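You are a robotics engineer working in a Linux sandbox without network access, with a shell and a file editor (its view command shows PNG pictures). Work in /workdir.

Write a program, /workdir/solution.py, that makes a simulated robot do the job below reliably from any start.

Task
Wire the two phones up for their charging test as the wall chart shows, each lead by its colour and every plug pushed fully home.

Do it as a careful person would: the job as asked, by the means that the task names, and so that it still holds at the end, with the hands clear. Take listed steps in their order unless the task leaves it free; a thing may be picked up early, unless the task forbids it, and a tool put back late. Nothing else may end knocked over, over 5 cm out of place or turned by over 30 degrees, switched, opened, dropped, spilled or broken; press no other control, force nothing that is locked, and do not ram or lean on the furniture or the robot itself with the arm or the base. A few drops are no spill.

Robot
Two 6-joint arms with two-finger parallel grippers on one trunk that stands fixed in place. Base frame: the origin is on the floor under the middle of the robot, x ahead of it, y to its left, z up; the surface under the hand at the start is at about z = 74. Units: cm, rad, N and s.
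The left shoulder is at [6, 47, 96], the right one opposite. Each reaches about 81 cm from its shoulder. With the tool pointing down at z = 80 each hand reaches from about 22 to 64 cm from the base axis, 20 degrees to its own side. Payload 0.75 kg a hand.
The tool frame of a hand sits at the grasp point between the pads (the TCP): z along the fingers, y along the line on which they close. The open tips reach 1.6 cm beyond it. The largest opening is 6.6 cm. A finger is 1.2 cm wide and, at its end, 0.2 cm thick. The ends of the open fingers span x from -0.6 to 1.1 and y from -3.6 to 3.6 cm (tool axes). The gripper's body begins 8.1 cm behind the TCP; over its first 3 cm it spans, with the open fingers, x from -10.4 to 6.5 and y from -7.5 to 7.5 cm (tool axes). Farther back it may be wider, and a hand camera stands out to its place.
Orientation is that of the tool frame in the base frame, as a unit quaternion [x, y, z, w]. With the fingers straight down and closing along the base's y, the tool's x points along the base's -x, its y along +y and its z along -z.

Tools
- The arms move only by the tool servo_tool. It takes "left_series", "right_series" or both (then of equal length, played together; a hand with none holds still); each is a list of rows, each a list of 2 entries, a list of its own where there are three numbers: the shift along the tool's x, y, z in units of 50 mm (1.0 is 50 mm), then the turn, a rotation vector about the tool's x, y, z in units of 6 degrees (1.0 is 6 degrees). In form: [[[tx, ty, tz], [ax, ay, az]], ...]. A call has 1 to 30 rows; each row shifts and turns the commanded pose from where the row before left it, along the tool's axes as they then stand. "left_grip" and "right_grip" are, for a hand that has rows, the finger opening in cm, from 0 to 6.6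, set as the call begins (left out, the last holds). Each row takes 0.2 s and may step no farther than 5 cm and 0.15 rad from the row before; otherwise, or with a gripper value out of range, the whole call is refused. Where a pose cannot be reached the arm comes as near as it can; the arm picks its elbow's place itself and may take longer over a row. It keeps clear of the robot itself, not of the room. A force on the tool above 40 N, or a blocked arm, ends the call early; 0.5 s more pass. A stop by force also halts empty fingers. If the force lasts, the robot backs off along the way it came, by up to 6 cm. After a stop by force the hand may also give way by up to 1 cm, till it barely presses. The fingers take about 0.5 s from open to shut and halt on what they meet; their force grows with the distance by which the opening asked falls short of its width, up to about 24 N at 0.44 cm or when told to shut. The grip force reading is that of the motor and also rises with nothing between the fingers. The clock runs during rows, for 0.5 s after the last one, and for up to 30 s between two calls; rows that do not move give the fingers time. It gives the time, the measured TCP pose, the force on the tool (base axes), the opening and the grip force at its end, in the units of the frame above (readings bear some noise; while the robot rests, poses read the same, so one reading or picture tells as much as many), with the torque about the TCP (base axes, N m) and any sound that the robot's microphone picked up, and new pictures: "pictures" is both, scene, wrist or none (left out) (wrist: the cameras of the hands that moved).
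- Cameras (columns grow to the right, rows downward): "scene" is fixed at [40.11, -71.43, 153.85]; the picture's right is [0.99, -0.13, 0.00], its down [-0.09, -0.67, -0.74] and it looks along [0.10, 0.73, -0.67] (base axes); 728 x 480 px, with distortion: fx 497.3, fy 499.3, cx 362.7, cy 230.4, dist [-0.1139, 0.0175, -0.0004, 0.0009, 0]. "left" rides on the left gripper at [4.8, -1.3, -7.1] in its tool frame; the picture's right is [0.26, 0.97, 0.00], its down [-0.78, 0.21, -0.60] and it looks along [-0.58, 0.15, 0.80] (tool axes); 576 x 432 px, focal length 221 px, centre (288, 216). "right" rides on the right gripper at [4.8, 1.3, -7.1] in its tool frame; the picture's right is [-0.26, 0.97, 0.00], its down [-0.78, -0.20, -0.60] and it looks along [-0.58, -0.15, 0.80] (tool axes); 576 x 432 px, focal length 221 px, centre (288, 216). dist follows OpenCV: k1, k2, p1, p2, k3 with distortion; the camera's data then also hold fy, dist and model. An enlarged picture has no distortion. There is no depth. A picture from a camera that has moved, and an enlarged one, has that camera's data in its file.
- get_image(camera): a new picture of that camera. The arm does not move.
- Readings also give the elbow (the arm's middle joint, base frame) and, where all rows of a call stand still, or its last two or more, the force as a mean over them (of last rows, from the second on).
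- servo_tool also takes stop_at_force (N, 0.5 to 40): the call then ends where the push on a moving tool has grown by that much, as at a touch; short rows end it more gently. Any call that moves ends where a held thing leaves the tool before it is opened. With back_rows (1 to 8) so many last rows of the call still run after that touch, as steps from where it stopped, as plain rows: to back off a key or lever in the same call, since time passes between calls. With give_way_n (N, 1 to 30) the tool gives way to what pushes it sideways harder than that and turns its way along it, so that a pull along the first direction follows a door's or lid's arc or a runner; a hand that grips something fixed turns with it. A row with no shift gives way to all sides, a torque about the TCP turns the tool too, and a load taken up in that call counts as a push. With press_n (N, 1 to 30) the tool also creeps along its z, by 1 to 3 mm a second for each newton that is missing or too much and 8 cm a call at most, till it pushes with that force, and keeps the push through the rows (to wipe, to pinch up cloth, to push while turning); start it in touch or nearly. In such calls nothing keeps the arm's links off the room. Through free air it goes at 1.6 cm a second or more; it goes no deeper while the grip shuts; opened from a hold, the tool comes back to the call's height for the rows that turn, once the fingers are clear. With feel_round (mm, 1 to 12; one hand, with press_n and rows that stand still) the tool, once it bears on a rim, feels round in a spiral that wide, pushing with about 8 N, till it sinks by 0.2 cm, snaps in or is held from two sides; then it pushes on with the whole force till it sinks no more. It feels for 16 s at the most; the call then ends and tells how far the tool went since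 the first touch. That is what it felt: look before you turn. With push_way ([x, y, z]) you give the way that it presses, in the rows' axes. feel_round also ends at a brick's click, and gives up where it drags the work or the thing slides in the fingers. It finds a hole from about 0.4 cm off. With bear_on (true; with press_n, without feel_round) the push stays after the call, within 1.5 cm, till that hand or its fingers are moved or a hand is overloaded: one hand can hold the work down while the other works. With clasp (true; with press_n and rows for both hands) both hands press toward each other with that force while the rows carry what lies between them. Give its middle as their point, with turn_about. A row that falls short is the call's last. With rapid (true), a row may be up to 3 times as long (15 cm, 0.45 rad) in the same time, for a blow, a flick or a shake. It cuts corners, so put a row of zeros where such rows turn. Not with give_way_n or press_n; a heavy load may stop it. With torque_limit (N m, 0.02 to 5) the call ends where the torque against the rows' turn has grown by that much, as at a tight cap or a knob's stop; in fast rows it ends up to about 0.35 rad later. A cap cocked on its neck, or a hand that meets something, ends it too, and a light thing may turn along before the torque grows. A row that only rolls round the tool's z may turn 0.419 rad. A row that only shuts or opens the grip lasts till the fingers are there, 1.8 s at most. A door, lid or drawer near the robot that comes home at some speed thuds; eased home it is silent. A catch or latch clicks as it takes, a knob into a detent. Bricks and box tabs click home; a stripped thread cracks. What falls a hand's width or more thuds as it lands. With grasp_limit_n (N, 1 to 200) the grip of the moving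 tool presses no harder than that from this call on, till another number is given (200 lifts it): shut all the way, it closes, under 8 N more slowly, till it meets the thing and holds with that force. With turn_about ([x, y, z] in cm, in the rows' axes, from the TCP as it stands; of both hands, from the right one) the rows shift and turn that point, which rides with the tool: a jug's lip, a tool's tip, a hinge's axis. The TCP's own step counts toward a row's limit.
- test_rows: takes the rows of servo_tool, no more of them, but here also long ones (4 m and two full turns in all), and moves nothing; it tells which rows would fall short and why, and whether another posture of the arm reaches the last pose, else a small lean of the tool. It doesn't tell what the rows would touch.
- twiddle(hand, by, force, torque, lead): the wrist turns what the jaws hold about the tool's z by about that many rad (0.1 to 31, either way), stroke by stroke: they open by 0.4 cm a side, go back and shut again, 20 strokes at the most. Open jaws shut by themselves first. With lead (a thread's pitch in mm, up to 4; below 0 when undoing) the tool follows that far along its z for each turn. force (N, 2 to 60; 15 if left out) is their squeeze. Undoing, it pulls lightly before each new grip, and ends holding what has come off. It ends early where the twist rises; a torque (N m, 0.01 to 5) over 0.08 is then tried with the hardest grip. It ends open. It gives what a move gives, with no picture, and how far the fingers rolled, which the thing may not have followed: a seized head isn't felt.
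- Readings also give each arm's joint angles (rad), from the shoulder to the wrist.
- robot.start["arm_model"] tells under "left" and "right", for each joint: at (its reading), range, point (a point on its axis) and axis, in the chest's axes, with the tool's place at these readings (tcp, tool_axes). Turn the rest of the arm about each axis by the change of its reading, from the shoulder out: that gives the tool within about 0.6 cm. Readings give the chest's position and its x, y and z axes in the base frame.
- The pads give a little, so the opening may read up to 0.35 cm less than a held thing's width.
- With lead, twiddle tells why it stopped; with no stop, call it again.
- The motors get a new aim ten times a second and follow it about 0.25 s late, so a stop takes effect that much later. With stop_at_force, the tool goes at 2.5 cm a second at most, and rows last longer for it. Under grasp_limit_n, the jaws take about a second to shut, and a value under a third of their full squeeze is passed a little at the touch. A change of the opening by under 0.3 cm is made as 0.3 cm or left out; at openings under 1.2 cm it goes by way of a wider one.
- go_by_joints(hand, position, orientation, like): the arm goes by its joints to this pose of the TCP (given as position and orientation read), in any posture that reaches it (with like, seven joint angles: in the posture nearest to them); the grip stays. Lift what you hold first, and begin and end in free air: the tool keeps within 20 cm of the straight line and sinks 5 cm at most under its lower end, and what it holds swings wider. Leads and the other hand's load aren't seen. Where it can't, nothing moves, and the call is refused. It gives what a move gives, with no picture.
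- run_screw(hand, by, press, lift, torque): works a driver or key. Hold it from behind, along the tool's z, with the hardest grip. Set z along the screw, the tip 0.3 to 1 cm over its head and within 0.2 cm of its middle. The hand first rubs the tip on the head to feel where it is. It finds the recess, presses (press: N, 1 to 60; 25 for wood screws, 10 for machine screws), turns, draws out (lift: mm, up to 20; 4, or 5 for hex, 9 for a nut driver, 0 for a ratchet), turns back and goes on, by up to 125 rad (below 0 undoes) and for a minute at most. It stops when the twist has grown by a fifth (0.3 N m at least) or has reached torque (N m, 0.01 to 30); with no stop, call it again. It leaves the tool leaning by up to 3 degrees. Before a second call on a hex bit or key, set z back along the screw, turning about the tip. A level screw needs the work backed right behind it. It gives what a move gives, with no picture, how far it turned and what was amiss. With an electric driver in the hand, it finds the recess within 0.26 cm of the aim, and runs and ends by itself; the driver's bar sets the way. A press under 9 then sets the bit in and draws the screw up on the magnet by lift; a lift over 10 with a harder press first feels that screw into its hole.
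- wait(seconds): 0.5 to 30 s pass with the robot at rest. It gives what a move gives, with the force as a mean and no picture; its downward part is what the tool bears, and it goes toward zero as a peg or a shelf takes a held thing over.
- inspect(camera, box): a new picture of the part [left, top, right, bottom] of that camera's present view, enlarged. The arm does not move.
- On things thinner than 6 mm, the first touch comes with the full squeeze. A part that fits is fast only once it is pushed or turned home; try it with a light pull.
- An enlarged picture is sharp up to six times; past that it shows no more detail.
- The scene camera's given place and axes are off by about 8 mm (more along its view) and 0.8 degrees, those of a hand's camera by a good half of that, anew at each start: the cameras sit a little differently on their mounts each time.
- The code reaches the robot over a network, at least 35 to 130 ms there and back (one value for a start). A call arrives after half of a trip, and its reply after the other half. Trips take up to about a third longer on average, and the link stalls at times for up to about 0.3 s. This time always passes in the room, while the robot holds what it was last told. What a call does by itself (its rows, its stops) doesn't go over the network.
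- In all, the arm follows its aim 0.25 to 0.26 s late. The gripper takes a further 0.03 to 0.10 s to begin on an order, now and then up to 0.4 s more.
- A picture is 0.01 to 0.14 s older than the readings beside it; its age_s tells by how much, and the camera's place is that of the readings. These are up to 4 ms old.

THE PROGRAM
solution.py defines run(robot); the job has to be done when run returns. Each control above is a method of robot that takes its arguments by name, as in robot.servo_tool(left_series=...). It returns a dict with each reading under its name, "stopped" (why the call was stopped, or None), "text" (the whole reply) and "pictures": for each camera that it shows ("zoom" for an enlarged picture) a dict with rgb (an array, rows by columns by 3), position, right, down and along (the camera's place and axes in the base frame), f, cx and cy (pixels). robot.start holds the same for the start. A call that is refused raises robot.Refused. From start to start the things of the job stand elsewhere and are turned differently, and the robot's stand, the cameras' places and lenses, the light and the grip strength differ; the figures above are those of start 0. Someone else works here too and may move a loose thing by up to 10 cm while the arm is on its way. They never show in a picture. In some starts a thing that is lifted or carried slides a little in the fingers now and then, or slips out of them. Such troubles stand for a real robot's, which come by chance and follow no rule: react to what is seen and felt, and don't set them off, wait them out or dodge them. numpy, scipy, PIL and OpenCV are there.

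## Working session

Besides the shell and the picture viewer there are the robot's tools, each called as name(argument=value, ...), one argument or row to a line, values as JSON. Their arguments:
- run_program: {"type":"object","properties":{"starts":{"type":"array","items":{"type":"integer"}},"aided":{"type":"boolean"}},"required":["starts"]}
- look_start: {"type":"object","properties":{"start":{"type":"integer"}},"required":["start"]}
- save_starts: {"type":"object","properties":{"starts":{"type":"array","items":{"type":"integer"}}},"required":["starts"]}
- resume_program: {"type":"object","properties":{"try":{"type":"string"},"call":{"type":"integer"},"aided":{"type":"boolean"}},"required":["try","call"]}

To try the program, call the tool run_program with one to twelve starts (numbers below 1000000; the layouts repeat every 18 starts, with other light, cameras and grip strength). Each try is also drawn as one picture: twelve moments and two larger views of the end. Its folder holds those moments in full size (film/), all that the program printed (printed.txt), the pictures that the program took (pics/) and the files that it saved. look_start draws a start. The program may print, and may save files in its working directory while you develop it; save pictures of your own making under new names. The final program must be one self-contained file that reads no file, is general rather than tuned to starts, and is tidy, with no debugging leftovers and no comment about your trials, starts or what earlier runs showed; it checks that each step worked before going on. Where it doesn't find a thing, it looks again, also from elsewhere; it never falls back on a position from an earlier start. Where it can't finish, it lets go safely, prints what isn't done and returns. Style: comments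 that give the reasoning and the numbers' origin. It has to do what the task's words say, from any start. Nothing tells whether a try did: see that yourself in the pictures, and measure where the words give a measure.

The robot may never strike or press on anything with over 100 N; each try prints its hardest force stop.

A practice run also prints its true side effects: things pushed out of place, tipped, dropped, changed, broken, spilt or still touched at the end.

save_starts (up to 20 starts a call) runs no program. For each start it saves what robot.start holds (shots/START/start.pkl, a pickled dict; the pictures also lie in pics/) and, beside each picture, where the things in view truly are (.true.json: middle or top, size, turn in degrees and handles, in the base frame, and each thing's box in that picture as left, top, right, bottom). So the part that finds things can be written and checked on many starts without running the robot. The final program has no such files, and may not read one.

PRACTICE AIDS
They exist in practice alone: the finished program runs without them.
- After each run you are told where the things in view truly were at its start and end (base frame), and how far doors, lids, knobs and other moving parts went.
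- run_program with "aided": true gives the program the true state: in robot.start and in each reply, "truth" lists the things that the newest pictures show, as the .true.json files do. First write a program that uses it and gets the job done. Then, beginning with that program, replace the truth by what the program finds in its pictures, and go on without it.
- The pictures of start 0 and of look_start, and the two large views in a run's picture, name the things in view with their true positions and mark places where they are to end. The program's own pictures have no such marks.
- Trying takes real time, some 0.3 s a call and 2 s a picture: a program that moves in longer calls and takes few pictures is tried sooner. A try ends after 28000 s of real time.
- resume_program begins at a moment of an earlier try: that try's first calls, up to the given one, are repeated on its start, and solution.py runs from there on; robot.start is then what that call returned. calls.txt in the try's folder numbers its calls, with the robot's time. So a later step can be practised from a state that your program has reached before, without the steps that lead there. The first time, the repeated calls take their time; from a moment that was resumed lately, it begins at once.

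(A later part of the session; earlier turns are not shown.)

```bash
cd /workdir; wc -l src/*.py
```

```text
   83 src/10_geom.py
  229 src/20_view.py
  167 src/30_shapes.py
  146 src/35_finding.py
  261 src/40_arm.py
  553 src/50_hand.py
  120 src/55_overview.py
  248 src/60_job.py
 1807 total
```

```bash
cd /workdir; cat src/50_hand.py
```

```text
# ---------------------------------------------------------------------------
# The leads' ends, and a hand that handles them.
# ---------------------------------------------------------------------------


class End:
    """One end of a lead, and the socket that the wall chart gives it."""

    def __init__(self, colour, shape, device, socket):
        self.colour, self.shape, self.device, self.socket = colour, shape, device, socket
        self.place = shift(0, *SOCKETS[device][socket])
        self.partner = None  # the lead's other end
        self.roll = 0  # degrees: a round pin goes in at any roll, which frees the hand to lean sideways
        self.hand, self.pitch = None, None  # how it was put in
        self.home = False
        self.moves, self.setbacks = 0, 0
        self.trouble = "it was not tried"

    def __str__(self):
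        return f"{self.colour} {self.shape.name} plug into {self.device} {self.socket}"

    def outline(self, view, where):
        """The plug's edges that can be seen past the fingers."""
        outline = self.shape.outline(view, where, PLUG_WEIGHTS[self.colour])
        points = carry(where, outline.points)
        # A black plug has no edge to show where a black finger is behind it.
        return outline[~(view.over_fingers(points) if self.colour == "black" else view.behind_fingers(points, 0.03))]

    def outline_at_socket(self, view, where):
        """Without the shoulder, which is lost against a socket of the plug's own colour."""
        outline = self.outline(view, where)
        return outline if self.shape is WIDE else outline[outline.points[:, 0] < -0.5]

    def grip(self, pitch):
        """The tool's pose in the plug's frame: finger ends level with its underside, well behind the shoulder."""
        axes = hand_axes(pitch)
        corner = np.array([0.85 - self.shape.length, 0, -self.shape.height / 2])
        return pose(corner - carry(axes, FINGER_NEAR), axes[:3, :3])


DOWN = np.array([0.0, 0.0, -1.0])
CARRY_HEIGHT = 7.0  # of a plug's axis: over the plugs that are in, yet no long fall if it slips
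LOOKOUT_HEIGHT = 11.0  # from here the camera sees the row of sockets under the shut fingers

# The hand as balls (x, y, z, radius) in tool axes: the fingers' backs and
# knuckles, the rail that they slide on, the two cameras and the wrist.
HAND_BALLS = np.array(
    [(-0.19 - 0.36 * back, y * (1 + 0.25 * back), 1.6 - back, 0.0) for back in range(7) for y in (-0.8, 0.8)]
    + [(x, y, -6.0, 1.9) for x in (-1, 1) for y in (-1.8, 1.8)] + [(0, y, -9.8, 2.2) for y in (-5.4, -2, 2, 5.4)]
    + [(4.8, 0, -8.5, 1.9), (-8.2, 0, -10, 2.6), (-4.5, 0, -11, 2.3), (0, 0, -13, 3.5), (0, 0, -19, 3.5)])
BULKY = HAND_BALLS[:, 3] > 0


def hands_apart(tools, other):
    """The gaps (cm) between a hand at each of these poses and the other one."""
    middles = carry_all(tools, HAND_BALLS[:, :3])
    return np.min([np.linalg.norm(middles - middle, axis=-1) - HAND_BALLS[:, 3] - radius
                   for middle, radius in zip(carry(other, HAND_BALLS[:, :3]), HAND_BALLS[:, 3])], axis=(0, -1))


class Hand(Arm):
    """An arm at work on the bench.

    Its readings are off by degrees and centimetres, in a way of its own. So
    it keeps its own idea of where the devices are, and renews that from close
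    by, where it sees the plug and the socket in one picture.
    """

    def __init__(self, robot, side, ends):
        super().__init__(robot, side)
        self.ends = ends
        self.sign = 1 if side == "left" else -1
        self.parking = shift(28, 38 * self.sign, 104) @ hand_axes(90)
        self.ready = self.joints_for(shift(35, 15 * self.sign, 98) @ hand_axes(90))
        self.parked = False
        self.devices = {}  # poses by name
        self.surveyed = set()  # the devices that this hand has seen for itself
        self.held = None  # the plug's pose in the tool's frame
        self.drag = np.zeros(6)  # the load that the joints' friction alone shows
        self.pressing = np.zeros(6)  # the force and torque last asked for
        self.way_back = []

    # -- Getting about --------------------------------------------------------

    def go(self, *targets, **options):
        if not self.travel(*targets, **options):
            raise Setback("the arm was held up on its way")

    def rise(self):
        """Back away from the devices and up, from wherever the hand is."""
        x, _, z = self.tool[:3, 3]
        if z < 92:
            back = shift(x=-min(3.0, max(0.0, x - 40))) @ self.tool
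            self.move(shift(z=1.5) @ back, shift(x=-1, z=94 - z) @ back, step=2.5)

    def park(self):
        for _ in range(3):
            if not self.parked:
                self.rise()
                self.parked = self.travel(shift(30, self.tool[1, 3], 102) @ hand_axes(90), self.parking, grip=FULL_OPEN)

    def clearance(self, tools, balls=HAND_BALLS):
        """The least gap (cm) between the hand at this pose, or at each of many, and a device."""
        middles = carry_all(np.asarray(tools), balls[:, :3])
        gaps = []
        for name, where in self.devices.items():
            for box in DEVICE_BOXES[name]:
                outside = np.maximum(carry(inverse(where), middles) @ box[:, :3].T + box[:, 3], 0)
                gaps.append(np.linalg.norm(outside, axis=-1) - balls[:, 3])
        return np.min(gaps, axis=(0, -1))

    def ease_of(self, *targets):
        """How well the arm can take these poses: 1 at best, 0 or less if it cannot."""
        worst, angles = 1.0, self.ready
        for target in targets:
            if worst > 0:
                angles = self.chain.posture(target, angles)
                worst = min(worst, self.chain.ease(angles))
        return worst

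    # -- Looking --------------------------------------------------------------

    def look_from(self, x, y, z, axes):
        """Bring the camera to this place, or as near as the arm can, and give its whole picture."""
        self.rise()
        for nearer in (0, 5, 10, 15, 20):
            target = pose((x - nearer / 2, y + nearer * self.sign, z) - carry(axes, self.mount[:3, 3]), axes[:3, :3])
            if self.ease_of(target) > 0.1:
                self.travel(target, rest=2, grip=FULL_OPEN)
                break
        return self.picture()

    def level(self, name):
        """A device's pose, set level on the table."""
        return upright(*self.devices[name][:2, 3], TABLE, heading(self.devices[name]))

    def look_down(self, x, y):
        """A view from high above (x, y), set right by the device that shows best in it.

        From up there the readings misplace things by up to 3 cm. The camera is
        mounted 15 degrees askew, which the hand's roll takes out.
        """
        picture = self.look_from(x, y, 111, hand_axes(93) @ turn("z", 15 * self.sign))
        view, most = self.view_of(picture), 40
        for name in self.surveyed:
            outline_of = self.device_outline(name)
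            guess = slide_outline(view, outline_of, self.devices[name], 4.0, 0.3, (-2, 0, 2), (-4, 0, 4))
            fit = fit_outline(view, outline_of, guess, spread(1.5, 4), 0.5)
            keep(fit); note(self, "above", name, six(inverse(self.devices[name]) @ fit.pose), fit.share, fit.count)  #dev
            if fit.share > 0.6 and fit.count > most:
                self.mend, most = self.level(name) @ inverse(fit.pose), fit.count
        return self.view_of(picture)

    def socket(self, end):
        return self.devices[end.device] @ end.place @ turn("x", end.roll)

    def device_outline(self, name, plugs=()):
        """A device's edges that neither the fingers nor these (shape, pose) plugs hide."""
        def outline_of(view, where):
            outline = DEVICE_OUTLINES[name]
            points = carry(where, outline.points)
            hidden = view.behind_fingers(points, 0.12)
            for shape, place in plugs:
                for solid in (*shape.solids.values(), shape.cord()):
                    hidden |= view.behind(points, solid, place, 0.08)
            return outline[~hidden]
        return outline_of

    def spot_device(self, view, name):
        """Seek a device all over a whole picture. True if it is found."""
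        outline_of = self.device_outline(name)
        guess = slide_outline(view, outline_of, rough_device(view, name), 2.1, 0.3, (-3, -1.5, 0, 1.5, 3),
                              range(-24, 25, 6) if name == "supply" else range(-12, 13, 4))
        fit = fit_outline(view, outline_of, guess, spread(1.5, (4, 4, 5)), 0.5)
        keep(fit); note(self, "spot", name, six(fit.pose), fit.share, fit.count)  #dev
        found = fit.share > 0.58 and fit.count > 65
        if found:
            self.devices[name] = fit.pose
            self.surveyed.add(name)
        return found

    def survey(self, names, y):
        """Find these devices, looking at their fronts from y first and then from elsewhere."""
        for aside in (0, 14, -14, 26, -26):
            missing = [name for name in names if name not in self.surveyed]
            if missing and -16 <= (y + aside) * self.sign <= 45:
                axes = hand_axes(58 if (y + aside) * self.sign < 15 else 68)
                view = self.view_of(self.look_from(29, y + aside, 101, axes))
                for name in missing:
                    self.spot_device(view, name)

    def see_plug(self, end, guess, reach, turns=(0,)):
        """Look closely for a plug that lies within `reach` cm of `guess`, and give its pose."""
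        view = self.look_at(carry(guess, end.shape.box), reach + 0.2)
        depth = min(reach, 2.0)
        start = slide_outline(view, end.outline, guess, reach, min(0.17, reach / 14), (-depth, 0, depth), turns)
        fit = fit_outline(view, end.outline, start, spread(1.0, (4, 4, 8)), 0.3)
        fit = fit_outline(view, end.outline, fit.pose, spread(0.3, 3), 0.06, any_colour=True)
        keep(fit); note(self, "plug", six(fit.pose), "off", (fit.pose - guess)[:3, 3], fit.share, fit.count)  #dev
        if fit.share < 0.55 or fit.count < 25:
            raise Setback("the plug is not where it was")
        return fit.pose

    def see_held(self, end, outline_of, reach, view):
        """Measure anew how the plug sits in the fingers."""
        # The pads give by about 0.12 cm.
        if abs(self.opening - (end.shape.width - 0.12)) > 0.2:
            note(self, "opening", self.opening)  #dev
            raise Setback("the plug is not in the fingers")
        guess = view.tool @ self.held
        # Between flat pads the plug can only slide along them and pivot.
        trust = spread((reach, reach / 5, reach), (4 * reach, 12 * reach, 4 * reach))
        fit = fit_outline(view, outline_of, guess, trust, 0.15, any_colour=True)
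        if fit.share < 0.7:
            for degrees in (0, -12, 12, -24, 24):
                pivoted = guess @ shift(x=-1.6) @ turn("y", degrees) @ shift(x=1.6)
                start = slide_outline(view, outline_of, pivoted, 0.5, 0.05, (-0.5, 0, 0.5))
                wider = np.maximum(trust, spread((0.4, 0, 0.4), (0, 6, 0)))
                other = fit_outline(view, outline_of, start, wider, 0.2, any_colour=True)
                if other.share > max(0.7, fit.share + 0.1) and other.count > fit.count:
                    fit = other
        keep(fit)  #dev
        if fit.share < 0.5 or fit.count < 12:
            note(self, "held lost", fit.share, fit.count)  #dev
            raise Setback("the plug cannot be made out in the fingers")
        change = inverse(self.held) @ inverse(view.tool) @ fit.pose  #dev
        if np.abs(twist(change) * [1, 1, 1, 3, 3, 3]).max() > 0.12 or fit.share < 0.75: note(self, "held change", six(change), fit.share, fit.count, self.opening)  #dev
        self.held = inverse(view.tool) @ fit.pose

    def tip(self, end):
        """The pose of the held plug's tip in the socket's frame."""
        return inverse(self.socket(end)) @ self.tool @ self.held @ shift(x=end.shape.tip)

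    def front(self, end):
        """The part of the device's front round this end's socket."""
        return carry(self.devices[end.device] @ end.place, spots(0, (-8, 8), (-3.8, 3.0)))

    def see_device(self, view, name, reach, plugs):
        """Renew a device's pose, which is known to `reach` cm, from a close view past these (shape, pose) plugs."""
        outline_of, guess = self.device_outline(name, plugs), self.devices[name]
        start = slide_outline(view, outline_of, guess, reach, reach / 10, np.linspace(-reach, reach, 5),
                              (-4, 0, 4) if reach > 1.5 else (0,))
        fit = fit_outline(view, outline_of, start, spread(reach, 0.5 + 1.2 * reach), max(0.15, reach / 4))
        keep(fit); self.fit = (round(fit.share, 2), fit.count)  #dev
        if fit.share > 0.55 and fit.count >= 8:
            self.devices[name] = fit.pose
        elif fit.count > 30 * fit.share or reach > 1.5:
            note(self, "socket lost", fit.share, fit.count)  #dev
            raise Setback("the device is not where it was")

    def plugs_in(self, name):
        return [(end.shape, self.socket(end)) for end in self.ends if end.home and end.device == name]

    def see_socket(self, end, reach):
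        """Measure the held plug and the device anew, and give the tip's pose."""
        view = self.look_at(np.vstack([carry(self.tool @ self.held, end.shape.box), self.front(end)]))
        self.see_held(end, end.outline_at_socket, 0.15, view)
        self.see_device(view, end.device, reach, self.plugs_in(end.device) + [(end.shape, view.tool @ self.held)])
        tip = self.tip(end)
        note(self, "tip", six(tip), self.fit)  #dev
        return tip

    def see_seated(self, end):
        """Look at a plug that was put in. Gives its pose in the socket's frame, or None if it is gone."""
        self.rise()
        hover = self.hover(self.socket(end) @ end.grip(end.pitch))
        self.go(shift(z=3) @ hover, hover, rest=2, grip=FULL_OPEN)
        view = self.look_at(self.front(end), 1.5)
        self.see_device(view, end.device, 2.5, self.plugs_in(end.device))
        view = self.look_at(carry(self.socket(end), end.shape.box), 2.5)
        self.see_device(view, end.device, 0.2, self.plugs_in(end.device))
        fits = []
        # Its tip keeps the plug at the socket; it may stand out, sag or lean.
        for out, sag, lean in [(0, 0, 0), *spots((0.1, 0.5 * end.shape.tip), (0, -15), (-14, 0, 14))]:
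            guess = self.socket(end) @ turn("z", lean) @ turn("y", sag) @ shift(x=-out)
            fits.append(fit_outline(view, end.outline_at_socket, guess, spread((0.4, 0.06, 0.06), (3, 6, 6)), 0.25, True))
            if fits[-1].share > 0.85:
                break
        fit = max(fits, key=lambda fit: fit.share)
        keep(fit); note(self, "SEATED", end, six(inverse(self.socket(end)) @ fit.pose), fit.share, fit.count, self.fit)  #dev
        return inverse(self.socket(end)) @ fit.pose if fit.share > 0.55 else None

    # -- Taking a plug --------------------------------------------------------

    @staticmethod
    def hover(taking):
        """Back along the fingers from a grip: the camera sees little that is straight below the hand."""
        return shift(z=2.5) @ taking @ shift(z=-6.5)

    def taking_merit(self, taking):
        """How good this pose is for taking a plug from the table: 1 at best, 0 or less if impossible."""
        merit = min(1.0, self.clearance(taking) / 2.0)
        return min(merit, self.ease_of(shift(z=8) @ self.hover(taking), self.hover(taking), taking)) if merit > 0 else 0.0

    def putting_merit(self, end, pitch):
        """The same for putting the plug in with a grip at this pitch. It sits best in the fingers at 56 degrees."""
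        grip = end.grip(pitch)
        seated = self.socket(end) @ grip
        # Shut on a plug that is home, the fingers are 0.7 cm from the front at best; the rest should keep 2 cm off.
        merit = min(1.0, self.clearance(seated) / 0.7, self.clearance(shift(x=-2) @ seated, HAND_BALLS[BULKY]) / 2.0)
        if merit > 0:
            merit = min(merit, self.ease_of(self.lookout(end, inverse(grip)), shift(x=-6) @ seated, seated))
        return max(0.0, merit) * (1 - abs(pitch - 56) / 80) * (1 - abs(end.roll) / 120)

    def grasp(self, end, plug, pitch, lying=True):
        """Shut the fingers on the plug that was seen at `plug`. Gives the pose where it was."""
        grip = end.grip(pitch)
        hover = self.hover(plug @ grip)
        self.rise()
        self.go(shift(z=8) @ hover, hover, rest=2, grip=end.shape.width + 1.8)
        plug = self.see_plug(end, plug, 3.4, (-8, 0, 8))
        aim = shift(z=2.2) @ plug @ grip
        for attempt in range(4):
            if not self.arrive(aim, DOWN, 3.0):
                raise Setback("the arm was held up on its way to the plug")
            plug = self.see_plug(end, plug, 0.8)
            ahead, aside, above = (inverse(plug) @ self.tool)[:3, 3] - grip[:3, 3]
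            note(self, "take", six(inverse(plug) @ self.tool @ inverse(grip)), self.load[:3])  #dev
            # More than 8 N upward is the table, or a cord under the fingers: it is no use to aim lower.
            down = self.load[2] > 8
            if attempt and abs(ahead) < 0.3 and abs(aside) < 0.4 and (abs(above) < 0.3 or down and above < 0.55):
                break
            # Aimed a little into the table, so that it stops the fingers at the right height.
            height = above + 0.15 if down else -0.2 if lying else 0.0
            aim = displaced(self.aim, difference(self.tool, shift(z=height) @ plug @ grip))
        self.held = inverse(self.tool) @ plug
        self.held[1, 3] = 0
        self.play([], grip=0, rest=5)
        return plug

    def check_grip(self, end):
        view = self.look_at(carry(self.tool @ self.held, end.shape.box), 0.6)
        self.see_held(end, end.outline, 0.6, view)
        if overlaid(view, end.shape, view.tool @ self.held):
            raise Setback("another cord lies across the plug")

    def lift(self, back=0.0):
        """Take the gripped plug off the table, first drawing it `back` cm out from under what may lie on it."""
        self.relax()
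        out = pose(-back * (self.tool @ self.held)[:3, 0]) @ self.aim
        self.move(shift(z=0.8) @ self.aim, shift(z=1.0) @ out, shift(z=3.2) @ out, step=1.0, rest=2)

    def carry_to(self, goal):
        """Carry the lifted plug to this pose of the tool, far enough back to pass the devices."""
        lift = max(0.0, TABLE + CARRY_HEIGHT - (self.tool @ self.held)[2, 3])
        balls = np.vstack([HAND_BALLS, np.r_[carry(self.held, (1.0, 0, 0)), 1.0]])
        for back in (0, 3, 6, 9):
            lifted = shift(-min(back, 3), 0, lift) @ self.tool
            between = shift(x=-back) @ displaced(lifted, difference(lifted, goal) / 2)
            way = [lifted, between, goal] if back else [lifted, goal]
            gaps = self.clearance(route(lifted, way, 2.0), balls)
            if gaps.min() > min(3.0, gaps[-1] - 0.3):
                break
        # Tipped down, the wrist stays bent where the arm would otherwise not get through.
        way = [max((tool @ turn("y", degrees) for degrees in (0, 10, 20)), key=lambda tipped: min(0.3, self.ease_of(tipped)))
               for tool in way[:-1]]
        self.go(*way, goal, step=2.0, rest=2)

    def let_go(self, end):
        """Open the fingers and draw them back along the cord, clear of the knobs, then up."""
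        back = -(self.tool @ self.held)[:3, 0]
        self.play([], grip=end.shape.width + 1.2, rest=3)
        self.held = None
        self.move(pose(1.5 * back) @ shift(z=0.8) @ self.aim, pose(4 * back) @ shift(z=5) @ self.aim, rest=2)

    def put_down(self, end, plug):
        """Lay the held plug on the table at this pose. The fingers are opened whatever happens."""
        try:
            if self.opening > 0.3:
                lying = plug @ inverse(self.held)
                self.carry_to(shift(z=CARRY_HEIGHT - 1) @ lying)
                self.move(displaced(self.aim, difference(self.tool, shift(z=0.2) @ lying)), step=1.0, rest=2)
        finally:
            self.let_go(end)

    # -- Putting it in --------------------------------------------------------

    def lookout(self, end, held):
        return self.socket(end) @ shift(-end.shape.tip - 5.5, 0, LOOKOUT_HEIGHT - end.place[2, 3]) @ inverse(held)

    def tool_at(self, end, depth, offset=(0, 0)):
        """The tool's pose with the plug square to its socket, its tip `depth` cm inside and `offset` (y, z) aside."""
        return self.socket(end) @ shift(depth - end.shape.tip, *offset) @ inverse(self.held)

    def approach(self, end, depth, offset=(0, 0)):
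        if self.clearance(self.tool_at(end, end.shape.tip)) < 0.15:
            raise Setback("the plug has slid too far in the fingers")
        aim = displaced(self.aim, difference(self.tool, self.tool_at(end, depth, offset)))
        if not self.arrive(aim, self.socket(end)[:3, 0], 2.0):
            raise Setback("the arm was held up before the socket")

    def bring(self, end):
        """Carry the plug that was just lifted to 2.5 cm before its socket."""
        self.carry_to(self.lookout(end, self.held))
        self.see_socket(end, 2.5)
        self.go(self.tool_at(end, -4.5), step=1.5)
        self.approach(end, -2.5)
        self.see_socket(end, 1.0)

    def slip(self, end):
        """The way (y, z of the socket) in which the tip slides over the front when it is driven against it.

        The arm is stiff along itself and soft across, so it gives way sideways.
        """
        rates = self.socket(end)[:3, :3].T @ self.chain.forward(self.angles)[1][:3]
        give = rates @ (rates / STIFFNESS).T
        return unit(-give[1:, 0] / give[0, 0])

    def sweep(self, end, across):
        """Let the tip slide over the hole, `across` cm beside its middle, so that it drops in.

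        The hole leaves 0.5 mm all round, less than the arm can be placed to. A
        slide finds it from 1.2 mm beside its line and anywhere along it.
        Gives the tip's pose in the socket's frame, or None if it slid past.
        """
        along = self.slip(end)
        aside = np.array([-along[1], along[0]])
        offset = across * aside - 0.28 * along
        for _ in range(6):
            # Come in by stages: the depth is the least certain of what is seen.
            first = self.tip(end)[0, 3] < -1.5
            self.approach(end, -0.9 if first else -0.45, offset)
            tip = self.see_socket(end, 0.6 if first else 0.4)
            miss = offset - tip[1:3, 3]
            if (abs(miss @ aside) < 0.1 and abs(miss @ along) < 0.16 and -0.7 < tip[0, 3] < -0.1
                    and np.abs(twist(tip)[3:]).max() < np.radians(2)):
                break
        self.drag, axes = self.load, self.socket(end)[:3, :3]
        steps = np.arange(0.13, 0.85 - tip[0, 3], 0.13)
        self.play([pose(axes @ (step, *(miss * min(1.0, step / 0.4)))) @ self.aim for step in steps], rest=3)
        tip = self.see_socket(end, 0.4)
        note(self, "SWEEP", across, along, tip[:3, 3], axes.T @ (self.load - self.drag)[:3])  #dev
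        return tip if tip[0, 3] > 0.35 or (tip[1:3, 3] @ along < 0.2 and np.hypot(*tip[1:3, 3]) < 0.35) else None

    def bear(self, point, force, wiggle=()):
        """Press with `force` (N) at `point`, beyond the joints' drag. `wiggle`: degrees to roll the wrist by, in turn.

        The readings scatter by 1.5 N, so only part of what they show amiss is made good at a time.
        """
        wanted = self.wrench(point, force)
        aim = self.sprung(self.aim, wanted - self.pressing + 0.6 * (self.pressing + self.load - self.drag))
        self.pressing = wanted
        return self.move(*(aim @ turn("z", degrees) for degrees in wiggle), aim, step=1.2, rest=3)

    def push_home(self, end, tip):
        """Push straight, harder by steps, till the plug snaps in. True if it is home.

        A plug snaps at 13 to 16 N, and the supply and the holder slide at about
        17. The wiggle takes off some friction, and leaning down adds to their grip.
        """
        self.pressing, self.sounds, start = self.drag - self.load, [], self.socket(end)
        for force in (7, 10, 11.5, 13, 14, 15, 16, 17, 18.5, 20, 22):
            # In the hole's mouth the tip is steered to the middle.
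            axes = self.socket(end)[:3, :3]
            sideways = -axes[:, 1:] @ unit(tip[1:3, 3]) if tip[0, 3] < 0.25 else DOWN
            went = self.bear(carry(self.socket(end), tip[:3, 3]), force * axes[:, 0] + 2.0 * sideways, (3, -3, 3, -3))
            snapped = any("snap" in sound for sound in self.sounds)
            if snapped:
                self.relax()
            tip = self.see_socket(end, 0.5)
            slid = (inverse(start) @ self.socket(end))[0, 3]
            note(self, "push", force, tip[:3, 3], self.socket(end)[:3, :3].T @ (self.load - self.drag)[:3], "slid", slid, snapped)  #dev
            # Short of the snap, a plug stands out by 0.2 cm or more.
            if snapped or (force >= 15 and tip[0, 3] > end.shape.tip - 0.05):
                self.relax()
                return tip[0, 3] > end.shape.tip - 0.3
            if slid > 1.2:
                raise Setback("the device slides away before the plug is home")
            if not went or (force >= 10 and tip[0, 3] < 0.15):
                break
        return False

    def draw_out(self, end):
        """Back off from the socket, to where the plug hangs free."""
        self.relax()
        self.move(displaced(self.aim, difference(self.tool, self.tool_at(end, -1.2))), step=0.7, rest=2)

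    def put_in(self, end):
        for across in (0, 0.1, -0.1, 0.04, -0.19, 0.19, -0.04, 0.28, -0.28):
            tip = self.sweep(end, across)
            if tip is not None and self.push_home(end, tip):
                return
            self.draw_out(end)
            self.see_socket(end, 0.6)
        raise Setback("the plug does not go in")

    def put_back_in(self, end):
        """Set a plug that has worked loose square again and push it home, or else put it in anew."""
        tip = self.see_socket(end, 0.6)
        self.move(displaced(self.aim, difference(self.tool, self.tool_at(end, tip[0, 3]))), step=0.5, rest=2)
        self.drag = np.zeros(6)
        if not self.push_home(end, self.see_socket(end, 0.6)):
            self.draw_out(end)
            self.see_socket(end, 0.6)
            self.put_in(end)

    # -- Holding the meter down -----------------------------------------------

    def holds(self):
        """Tool poses within reach that set the fingers' ends on the meter's top, and their y on the meter."""
        depth, half, height = DEVICE_SIZES["meter"]
        places = spots(np.linspace(2.5, depth - 2, 5), np.linspace(2 - half, half - 2, 9), height)
        points, shoulder = carry(self.devices["meter"], places), self.chain.points[1]
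        outward = np.degrees(np.arctan2(*(points.mean(0) - shoulder)[1::-1]))
        tools = []
        for inward, pitch, roll in spots((-15, 0, 15, 30, 45, 60), (20, 30, 42, 55), (-60, -30, 0, 30, 60)):
            axes = turn("z", outward - self.sign * inward) @ hand_axes(pitch) @ turn("z", roll)
            tools += [pose(point, axes[:3, :3]) for point in points - carry(axes, FINGER_NEAR)]
        tools, sides = np.array(tools), np.resize(places[:, 1], len(tools))
        # The wrist is 20 cm behind the TCP; at 60.6 cm from the shoulder the elbow is straight.
        near = np.linalg.norm(tools[:, :3, 3] - 20 * tools[:, :3, 2] - shoulder, axis=1) < 59
        return tools[near], sides[near]

    def best_hold(self, end, other, holds):
        """Where to press on the meter while the other hand is at `other`: (merit up to 1, tool pose or None).

        The nearer to the plug's line, the less the meter can turn about the fingers.
        """
        tools, sides = holds
        if len(tools):
            gaps = np.minimum(hands_apart(tools, other), 1.5 + self.clearance(tools, HAND_BALLS[BULKY]))
            askew = np.abs(tools[:, 2, 1]) + np.abs(tools[:, 2, 2] + 0.67)
            merits = np.minimum(gaps, 5.0) / 5.0 * (1 - np.abs(sides - end.place[1, 3]) / 50 - askew / 5)
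            for index in np.argsort(-merits)[:60]:
                if gaps[index] > 1.0 and self.ease_of(*self.hold_way(tools[index])) > 0.15:
                    self.gap = gaps[index]  #dev
                    return merits[index], tools[index]
        return 0.0, None

    def hold_way(self, tool):
        """From its own side and from above, over the supply's top."""
        above = shift(z=4.0) @ tool
        return [shift(-3, 14 * self.sign, 10) @ above, shift(z=5) @ above @ shift(z=-3), above, tool]

    def hold_down(self, tool):
        """Set the shut fingers on the meter and press down with 20 N, which trebles its grip on the mat."""
        self.parked = False
        self.way_back = self.hold_way(tool)[-2::-1]
        self.go(*self.way_back[::-1], grip=0)
        self.move(shift(z=-3.0) @ tool, step=0.7, rest=2)
        note(self, "hold touch", difference(self.tool, self.aim)[:3], self.load[:3], self.gap)  #dev
        self.drag, self.pressing = np.zeros(6), -self.load
        for _ in range(2):
            self.bear(carry(self.tool, FINGER_NEAR), 20 * DOWN)
        note(self, "hold", difference(tool, self.tool)[:3], self.load[:3])  #dev
        if self.load[2] < 12 or abs(self.tool[2, 3] - tool[2, 3]) > 4:
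            raise Setback("the other hand cannot hold the meter down")

    def release(self):
        self.relax()
        self.move(shift(z=3) @ self.aim)
        self.parked = self.travel(*self.way_back, self.parking)
```

```bash
cd /workdir; cat src/55_overview.py src/60_job.py
```

```text
# ---------------------------------------------------------------------------
# The bench from above: which plug should go in next, and where one can wait.
# ---------------------------------------------------------------------------

CORD = 37.0  # its length between the plugs' sleeves


def bow(first, second):
    """Points along a lead whose plugs are at these poses. The cord is stiff and takes a smooth bow."""
    tails = [carry(plug, (-3.5, 0, 0)) for plug in (first, second)]
    out = 0.6 * np.sqrt(max(CORD ** 2 - np.sum((tails[0] - tails[1]) ** 2), 100))
    t = np.linspace(0, 1, 40)[:, None]
    return ((1 - t) ** 3 * tails[0] + 3 * t * (1 - t) ** 2 * (tails[0] - out * first[:3, 0])
            + 3 * t ** 2 * (1 - t) * (tails[1] - out * second[:3, 0]) + t ** 3 * tails[1])


def waist(plug):
    """Where the fingers take a plug."""
    return carry(plug, (-1.6, 0, 0))


class Overview:
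    """The loose plugs as a hand sees them from above.

    The cord of a plug that is in hangs over the bench, and a finger that
    presses it down levers that plug loose. So no plug should be left to lie
    where another one's cord will hang.
    """

    def __init__(self, hand, x, y):
        self.hand = hand
        self.devices = {name: hand.level(name) for name in hand.devices}
        self.plan = Plan(hand.look_down(x, y))
        self.plugs = {}  # poses by end
        self.crowded = {}  # by end: is another cord in the fingers' way?
        waiting = [end for end in hand.ends if not end.home and end.device in self.devices]
        for colour in sorted({end.colour for end in waiting}):
            ends = sorted((end for end in waiting if end.colour == colour), key=lambda end: self.socket(end)[1, 3])
            found = self.loose_plugs(ends[0], y)
            for rank, end in enumerate(ends):
                fitting = sorted((plug for plug in found if plug[0] is end.shape), key=lambda plug: plug[1][1, 3])
                if fitting:
                    # Of two banana plugs the left one goes to the left socket, so the lead isn't twisted.
                    _, self.plugs[end], self.crowded[end] = (
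                        fitting[rank] if len(fitting) == len(ends) == 2
                        else min(fitting, key=lambda plug: abs(plug[1][1, 3] - self.socket(end)[1, 3])))

    def socket(self, end):
        return self.devices[end.device] @ end.place

    def for_hand(self, hand, where):
        """A pose of this overview as that hand's readings would have it. Both hands know the meter."""
        if hand is self.hand or "meter" not in self.devices:
            return where
        return hand.level("meter") @ inverse(self.devices["meter"]) @ where

    def loose_plugs(self, end, y):
        """The plugs of this end's colour near y, each checked in an enlarged picture: (shape, pose, crowded)."""
        solids = [(box_solid((-0.8, -half - 0.8, 0), (depth + 0.8, half + 0.8, height + 0.5)), self.devices[name])
                  for name, (depth, half, height) in DEVICE_SIZES.items() if name in self.devices]
        solids += [(box_solid((-4.5, -1.6, -1.5), (0, 1.6, 1.5)), self.socket(other))
                   for other in self.hand.ends if other.home]
        found = []
        for middle in self.plan.plugs(end.colour, solids)[:4]:
            if abs(middle[1, 3] - y) < 30 and len(found) < 2 - end.partner.home:
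                view, fits = self.hand.look_at(carry(middle, spots((-3, 3), (-3, 3), 0))), {}
                for rival in {end.shape: end, end.partner.shape: end.partner}.values():
                    guess = middle @ shift(x=rival.shape.length / 2)
                    start = slide_outline(view, rival.outline, guess, 0.8, 0.08, (-2, 0, 2), range(-12, 13, 6))
                    fits[rival.shape] = fit_outline(view, rival.outline, start, spread(1.0, (3, 3, 8)), 0.3)
                shape, fit = max(fits.items(), key=lambda item: item[1].share)
                keep(fit); note(self.hand, "loose", end.colour, shape.name, six(fit.pose), [round(f.share, 2) for f in fits.values()], fit.count, crowded(view, shape, fit.pose), overlaid(view, shape, fit.pose))  #dev
                if fit.share > 0.55 and fit.count > 45:
                    lying = upright(*fit.pose[:2, 3], TABLE + shape.height / 2, heading(fit.pose))
                    found.append((shape, lying, crowded(view, shape, fit.pose)))
        return found

    def course(self, end):
        """Points under this end's cord, once the plug is in."""
        socket = self.socket(end)
        far = self.plugs.get(end.partner, self.socket(end.partner) if end.partner.device in self.devices else socket)
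        return np.vstack([carry(socket, spots(-np.arange(13.0), 0, 0)), bow(socket, far)])

    def covered_by(self, end):
        """The other leads' plugs that this end's cord would hang over, unless they were moved twice already."""
        return [other for other, plug in self.plugs.items()
                if other.colour != end.colour and other.moves < 2 and nearest(waist(plug), self.course(end)) < 3.0]

    def side(self, end):
        """1 if this end goes to the left of its partner, else -1."""
        order = list(SOCKETS)
        return 1 if order.index(end.device) < order.index(end.partner.device) else -1

    def hindrance(self, end):
        """0 if this end can go in now. Worst of all is to carry it across its own lead."""
        crossing = (end.partner in self.plugs
                    and self.side(end) * (self.socket(end)[1, 3] - self.plugs[end.partner][1, 3]) < 5)
        return 6 * crossing + 2 * (self.crowded[end] and end.moves < 2) + len(self.covered_by(end))

    def spots_for(self, end, pull, shunned=()):
        """Poses at which this end's plug can wait, the best first.

        They are bare all round, off the cords of the `shunned` ends and near to
        where it lies; `pull` (0 to 1) says how far nearness to its socket counts instead.
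        """
        plug, socket = self.plugs[end], self.socket(end)
        places = spots(np.arange(34, 50.0), np.arange(-42, 43.0), plug[2, 3])
        waists = places - (1.6, 0, 0)
        worth = np.min([self.plan.room(waists) - 1.2] + [self.plan.room(waists + (x, 0, 0)) for x in (-2.5, 3)], axis=0)
        worth = 2 * np.minimum(worth, 1.8)
        for other in self.hand.ends:
            if other.colour != end.colour and (other.home or other in shunned):
                worth += np.minimum(nearest(waists, self.course(other)), 4.5)
        if end.partner in self.plugs:
            worth += np.clip(self.side(end) * (places[:, 1] - self.plugs[end.partner][1, 3]), -4, 4)
        worth -= (1 - 0.7 * pull) * np.linalg.norm(places - plug[:3, 3], axis=1) / 6
        worth -= pull * np.abs(places[:, 1] - socket[1, 3]) / 12
        return [upright(*places[index], heading(socket)) for index in np.argsort(-worth)[:300:3]]


# ---------------------------------------------------------------------------
# The job.
# ---------------------------------------------------------------------------


def wall_chart():
    """The leads' ends in pairs, each with its socket."""
    ends = [End("red", BANANA, "meter", "PLUS"), End("red", BANANA, "supply", "PLUS"),
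            End("black", BANANA, "supply", "MINUS"), End("black", BANANA, "meter", "MINUS"),
            End("blue", WIDE, "meter", "OUT B"), End("blue", SMALL, "holder", "blue phone"),
            End("white", WIDE, "meter", "OUT A"), End("white", SMALL, "holder", "white phone")]
    for index, end in enumerate(ends):
        end.partner = ends[index ^ 1]
    return ends


# Each hand watches over the leads between the meter and the device on its own side.
OWN_DEVICE = {"left": "supply", "right": "holder"}
MOST_SETBACKS = 6


class Job:
    def __init__(self, robot):
        self.ends = wall_chart()
        self.hands = [Hand(robot, side, self.ends) for side in ("left", "right")]
        for hand, twin in zip(self.hands, self.hands[::-1]):
            hand.twin = twin
            hand.calibrate(robot.start["pictures"][hand.side])
        self.watcher = self.hands[0]  # the hand on whose side the work goes on
        self.end = None  # the end in hand

    def use(self, hand):
        """Only one arm moves about over the bench at a time."""
        hand.twin.park()
        hand.parked = False
        return hand

    def waiting(self):
        return [end for end in self.ends if not end.home and end.setbacks < MOST_SETBACKS]

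    # -- Choosing -------------------------------------------------------------

    def survey(self):
        """Each hand finds the meter and the device on its own side, and takes the other's word for the third."""
        for hand in (self.watcher.twin, self.watcher):
            names = {"meter", OWN_DEVICE[hand.side]}
            if not hand.surveyed >= names:
                self.use(hand).survey(sorted(names), 10 * hand.sign)
        for hand in self.hands:
            for name in hand.twin.surveyed - hand.surveyed:
                hand.devices[name] = hand.twin.devices[name]

    def options(self, hand):
        """The waiting ends on this hand's side whose plugs it sees: (hindrance, end, overview)."""
        ends = [end for end in self.waiting() if OWN_DEVICE[hand.side] in (end.device, end.partner.device)]
        known = [hand.devices[name][1, 3] for name in ("meter", OWN_DEVICE[hand.side]) if name in hand.devices]
        for x, aside in ((39.5, 0), (46, 0), (32, 0), (42, -14), (42, 14)) if ends and known else ():
            # Two thirds of the way from the meter to the other device, which then shows between the fingers.
            overview = Overview(self.use(hand), x, (known[0] + 2 * known[-1]) / 3 + (aside - 2) * hand.sign)
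            seen = [end for end in ends if end in overview.plugs]
            if seen:
                note(hand, "OPTIONS", [(e.colour, e.device, int(overview.hindrance(e))) for e in seen])  #dev
                return [(overview.hindrance(end) + 0.6 * end.setbacks, end, overview) for end in seen]
        for end in ends:
            end.setbacks += 2
            end.trouble = "the plug or its device is not to be seen"
        return []

    def ways(self, hand, end):
        """The ways in which this hand can put this end in, with the other one's help at the meter.

        Each is (merit, pitch, roll), the best first. Under 40 degrees of pitch
        the hand's camera would sweep the table.
        """
        ways, helper = [], hand.twin
        if end.device in hand.surveyed:
            holds = helper.holds() if end.device == "meter" else None
            for roll in (0, -15, 15, -30, 30) if end.shape.round else (0,):
                end.roll = roll
                for pitch in range(40, 77, 6):
                    merit = hand.putting_merit(end, pitch)
                    if merit > 0 and holds:
                        hold_merit, _ = helper.best_hold(end, helper.socket(end) @ end.grip(pitch), holds)
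                        merit = np.sqrt(merit) * (0.1 + hold_merit)
                    if merit > 0:
                        ways.append((merit, pitch, roll))
            end.roll = 0
        return sorted(ways, reverse=True)

    def best_way(self, end, ways, overview, plug):
        """Of both hands' ways, the best for a plug that lies at `plug`: (merit, hand, pitch, roll)."""
        best = (0.0, None, 0, 0)
        for hand in self.hands:
            where, takings = overview.for_hand(hand, plug), {}
            for merit, pitch, roll in ways[hand]:
                if merit > best[0]:
                    if pitch not in takings:
                        takings[pitch] = np.sqrt(max(0.0, hand.taking_merit(where @ end.grip(pitch))))
                    if merit * takings[pitch] > best[0]:
                        best = (merit * takings[pitch], hand, pitch, roll)
        return best

    # -- Doing ----------------------------------------------------------------

    def seat(self, hand, end, push):
        """Run `push` on the held plug, with the other hand on the meter if it goes there, and let go."""
        helper, hold = hand.twin, None
        if end.device == "meter":
            _, hold = helper.best_hold(end, helper.socket(end) @ inverse(hand.held), helper.holds())
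        try:
            if hold is not None:
                helper.hold_down(hold)
            push(end)
            end.home, end.hand = True, hand
        finally:
            if not end.home:
                hand.draw_out(end)
            if hold is not None:
                helper.release()
        hand.let_go(end)

    def plug_in(self, hand, end, overview):
        plug = overview.for_hand(hand, overview.plugs[end])
        try:
            plug = self.use(hand).grasp(end, plug, end.pitch)
            hand.lift()
            hand.check_grip(end)
            hand.bring(end)
            self.seat(hand, end, hand.put_in)
        finally:
            if hand.held is not None:
                # A bare spot gives the next try a better start.
                places = (overview.for_hand(hand, place) for place in overview.spots_for(end, 0))
                hand.put_down(end, next((place for place in places
                                         if hand.taking_merit(place @ end.grip(end.pitch)) > 0.1), plug))

    def lay_aside(self, end, overview, places, will_do=lambda place: True):
        """Move a plug to the first of these places that will do, with whichever hand can."""
        self.end = end
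        end.moves += 1
        grips = [(hand, pitch) for hand in (overview.hand, overview.hand.twin) for pitch in (64, 56, 76, 88, 48, 40)
                 if hand.taking_merit(overview.for_hand(hand, overview.plugs[end]) @ end.grip(pitch)) > 0.05]
        for place in filter(will_do, places):
            for hand, pitch in grips:
                plug, goal = (overview.for_hand(hand, where) for where in (overview.plugs[end], place))
                if hand.taking_merit(goal @ end.grip(pitch)) > 0.1:
                    note(hand, "ASIDE", end, six(plug), six(goal), pitch)  #dev
                    try:
                        goal[2, 3] = self.use(hand).grasp(end, plug, pitch)[2, 3]
                        hand.lift(3.0 if overview.crowded[end] else 0.0)
                    finally:
                        if hand.held is not None:
                            hand.put_down(end, goal)
                    return
        raise Setback("the plug cannot be reached")

    def connect(self, end, overview):
        """Put this end's plug in, or else clear the way for that."""
        self.end, covered = end, overview.covered_by(end)
        if overview.crowded[end] and end.moves < 2:
            return self.lay_aside(end, overview, overview.spots_for(end, 0))
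        if covered:
            return self.lay_aside(covered[0], overview, overview.spots_for(covered[0], 0, (end, end.partner)))
        ways = {hand: self.ways(hand, end) for hand in self.hands}
        ideal = max((way[0] for way in sum(ways.values(), [])), default=0)
        merit, hand, end.pitch, end.roll = self.best_way(end, ways, overview, overview.plugs[end])
        note(overview.hand, "PLAN", end, merit, hand and hand.side, end.pitch, end.roll, ideal)  #dev
        # A way that is far worse than the ideal one is not worth the move that it saves.
        if merit > 0.4 * ideal / (1 + end.moves):
            return self.plug_in(hand, end, overview)
        if not ideal or end.moves > 4:
            raise Setback("the socket cannot be reached with the plug")
        end.roll = 0

        def will_do(place):
            # Let go, the plug swings away from its partner by up to 40 degrees as the lead straightens.
            return all(self.best_way(end, ways, overview, place @ turn("z", degrees * overview.side(end)))[0] > 0.5 * ideal
                       for degrees in (0, 35))
        return self.lay_aside(end, overview, overview.spots_for(end, 1), will_do)

    def step(self):
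        """Do the least hindered end, staying on one side of the bench while that goes well."""
        self.survey()
        options = []
        for hand in (self.watcher, self.watcher.twin):
            if not any(option[0] == 0 for option in options):
                options += self.options(hand)
        if options:
            _, end, overview = min(options, key=lambda option: option[0])
            self.watcher = overview.hand
            self.connect(end, overview)

    def check(self, end):
        """Look whether this plug is still home and square, and push it home again if it is not. True if it was."""
        self.survey()
        self.end, hand = end, self.use(end.hand)
        seen = hand.see_seated(end)
        if seen is not None and seen[0, 3] > -0.18 and seen[0, 0] > np.cos(np.radians(9)):
            return True
        end.home, end.trouble = False, "it has come loose"
        end.setbacks += 1
        if seen is not None:
            try:
                hand.grasp(end, hand.socket(end) @ seen, end.pitch, lying=False)
                hand.check_grip(end)
                self.seat(hand, end, hand.put_back_in)
            finally:
                if hand.held is not None:
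                    hand.draw_out(end)
                    hand.put_down(end, hand.level(end.device) @ shift(-8, end.place[1, 3], end.shape.height / 2))
        return False

    def attempt(self, action, *arguments):
        """Run one step. After a setback the devices are sought anew, as one of them may have been moved."""
        self.end = None
        try:
            return action(*arguments)
        except Setback as setback:
            note(self.hands[0], "SETBACK", self.end, setback)  #dev
            for end in [self.end] if self.end else self.waiting():
                end.setbacks += 1
                end.trouble = str(setback)
            for hand in self.hands:
                hand.surveyed.clear()
            return False

    def do(self):
        for _ in range(4):
            while self.waiting():
                self.attempt(self.step)
            seated = sorted((end for end in self.ends if end.home),
                            key=lambda end: (end.hand.parked, end.hand.socket(end)[1, 3]))
            doubtful = [end for end in seated if not self.attempt(self.check, end)]
            if not doubtful:
                break
        for hand in self.hands:
            hand.park()
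        for end in self.ends:
            if not end.home or end in doubtful:
                print(f"Not done: {end}: {end.trouble}.")


def run(robot):
    robot = Log(robot)  #dev
    Job(robot).do()
    finish(robot)  #dev
```

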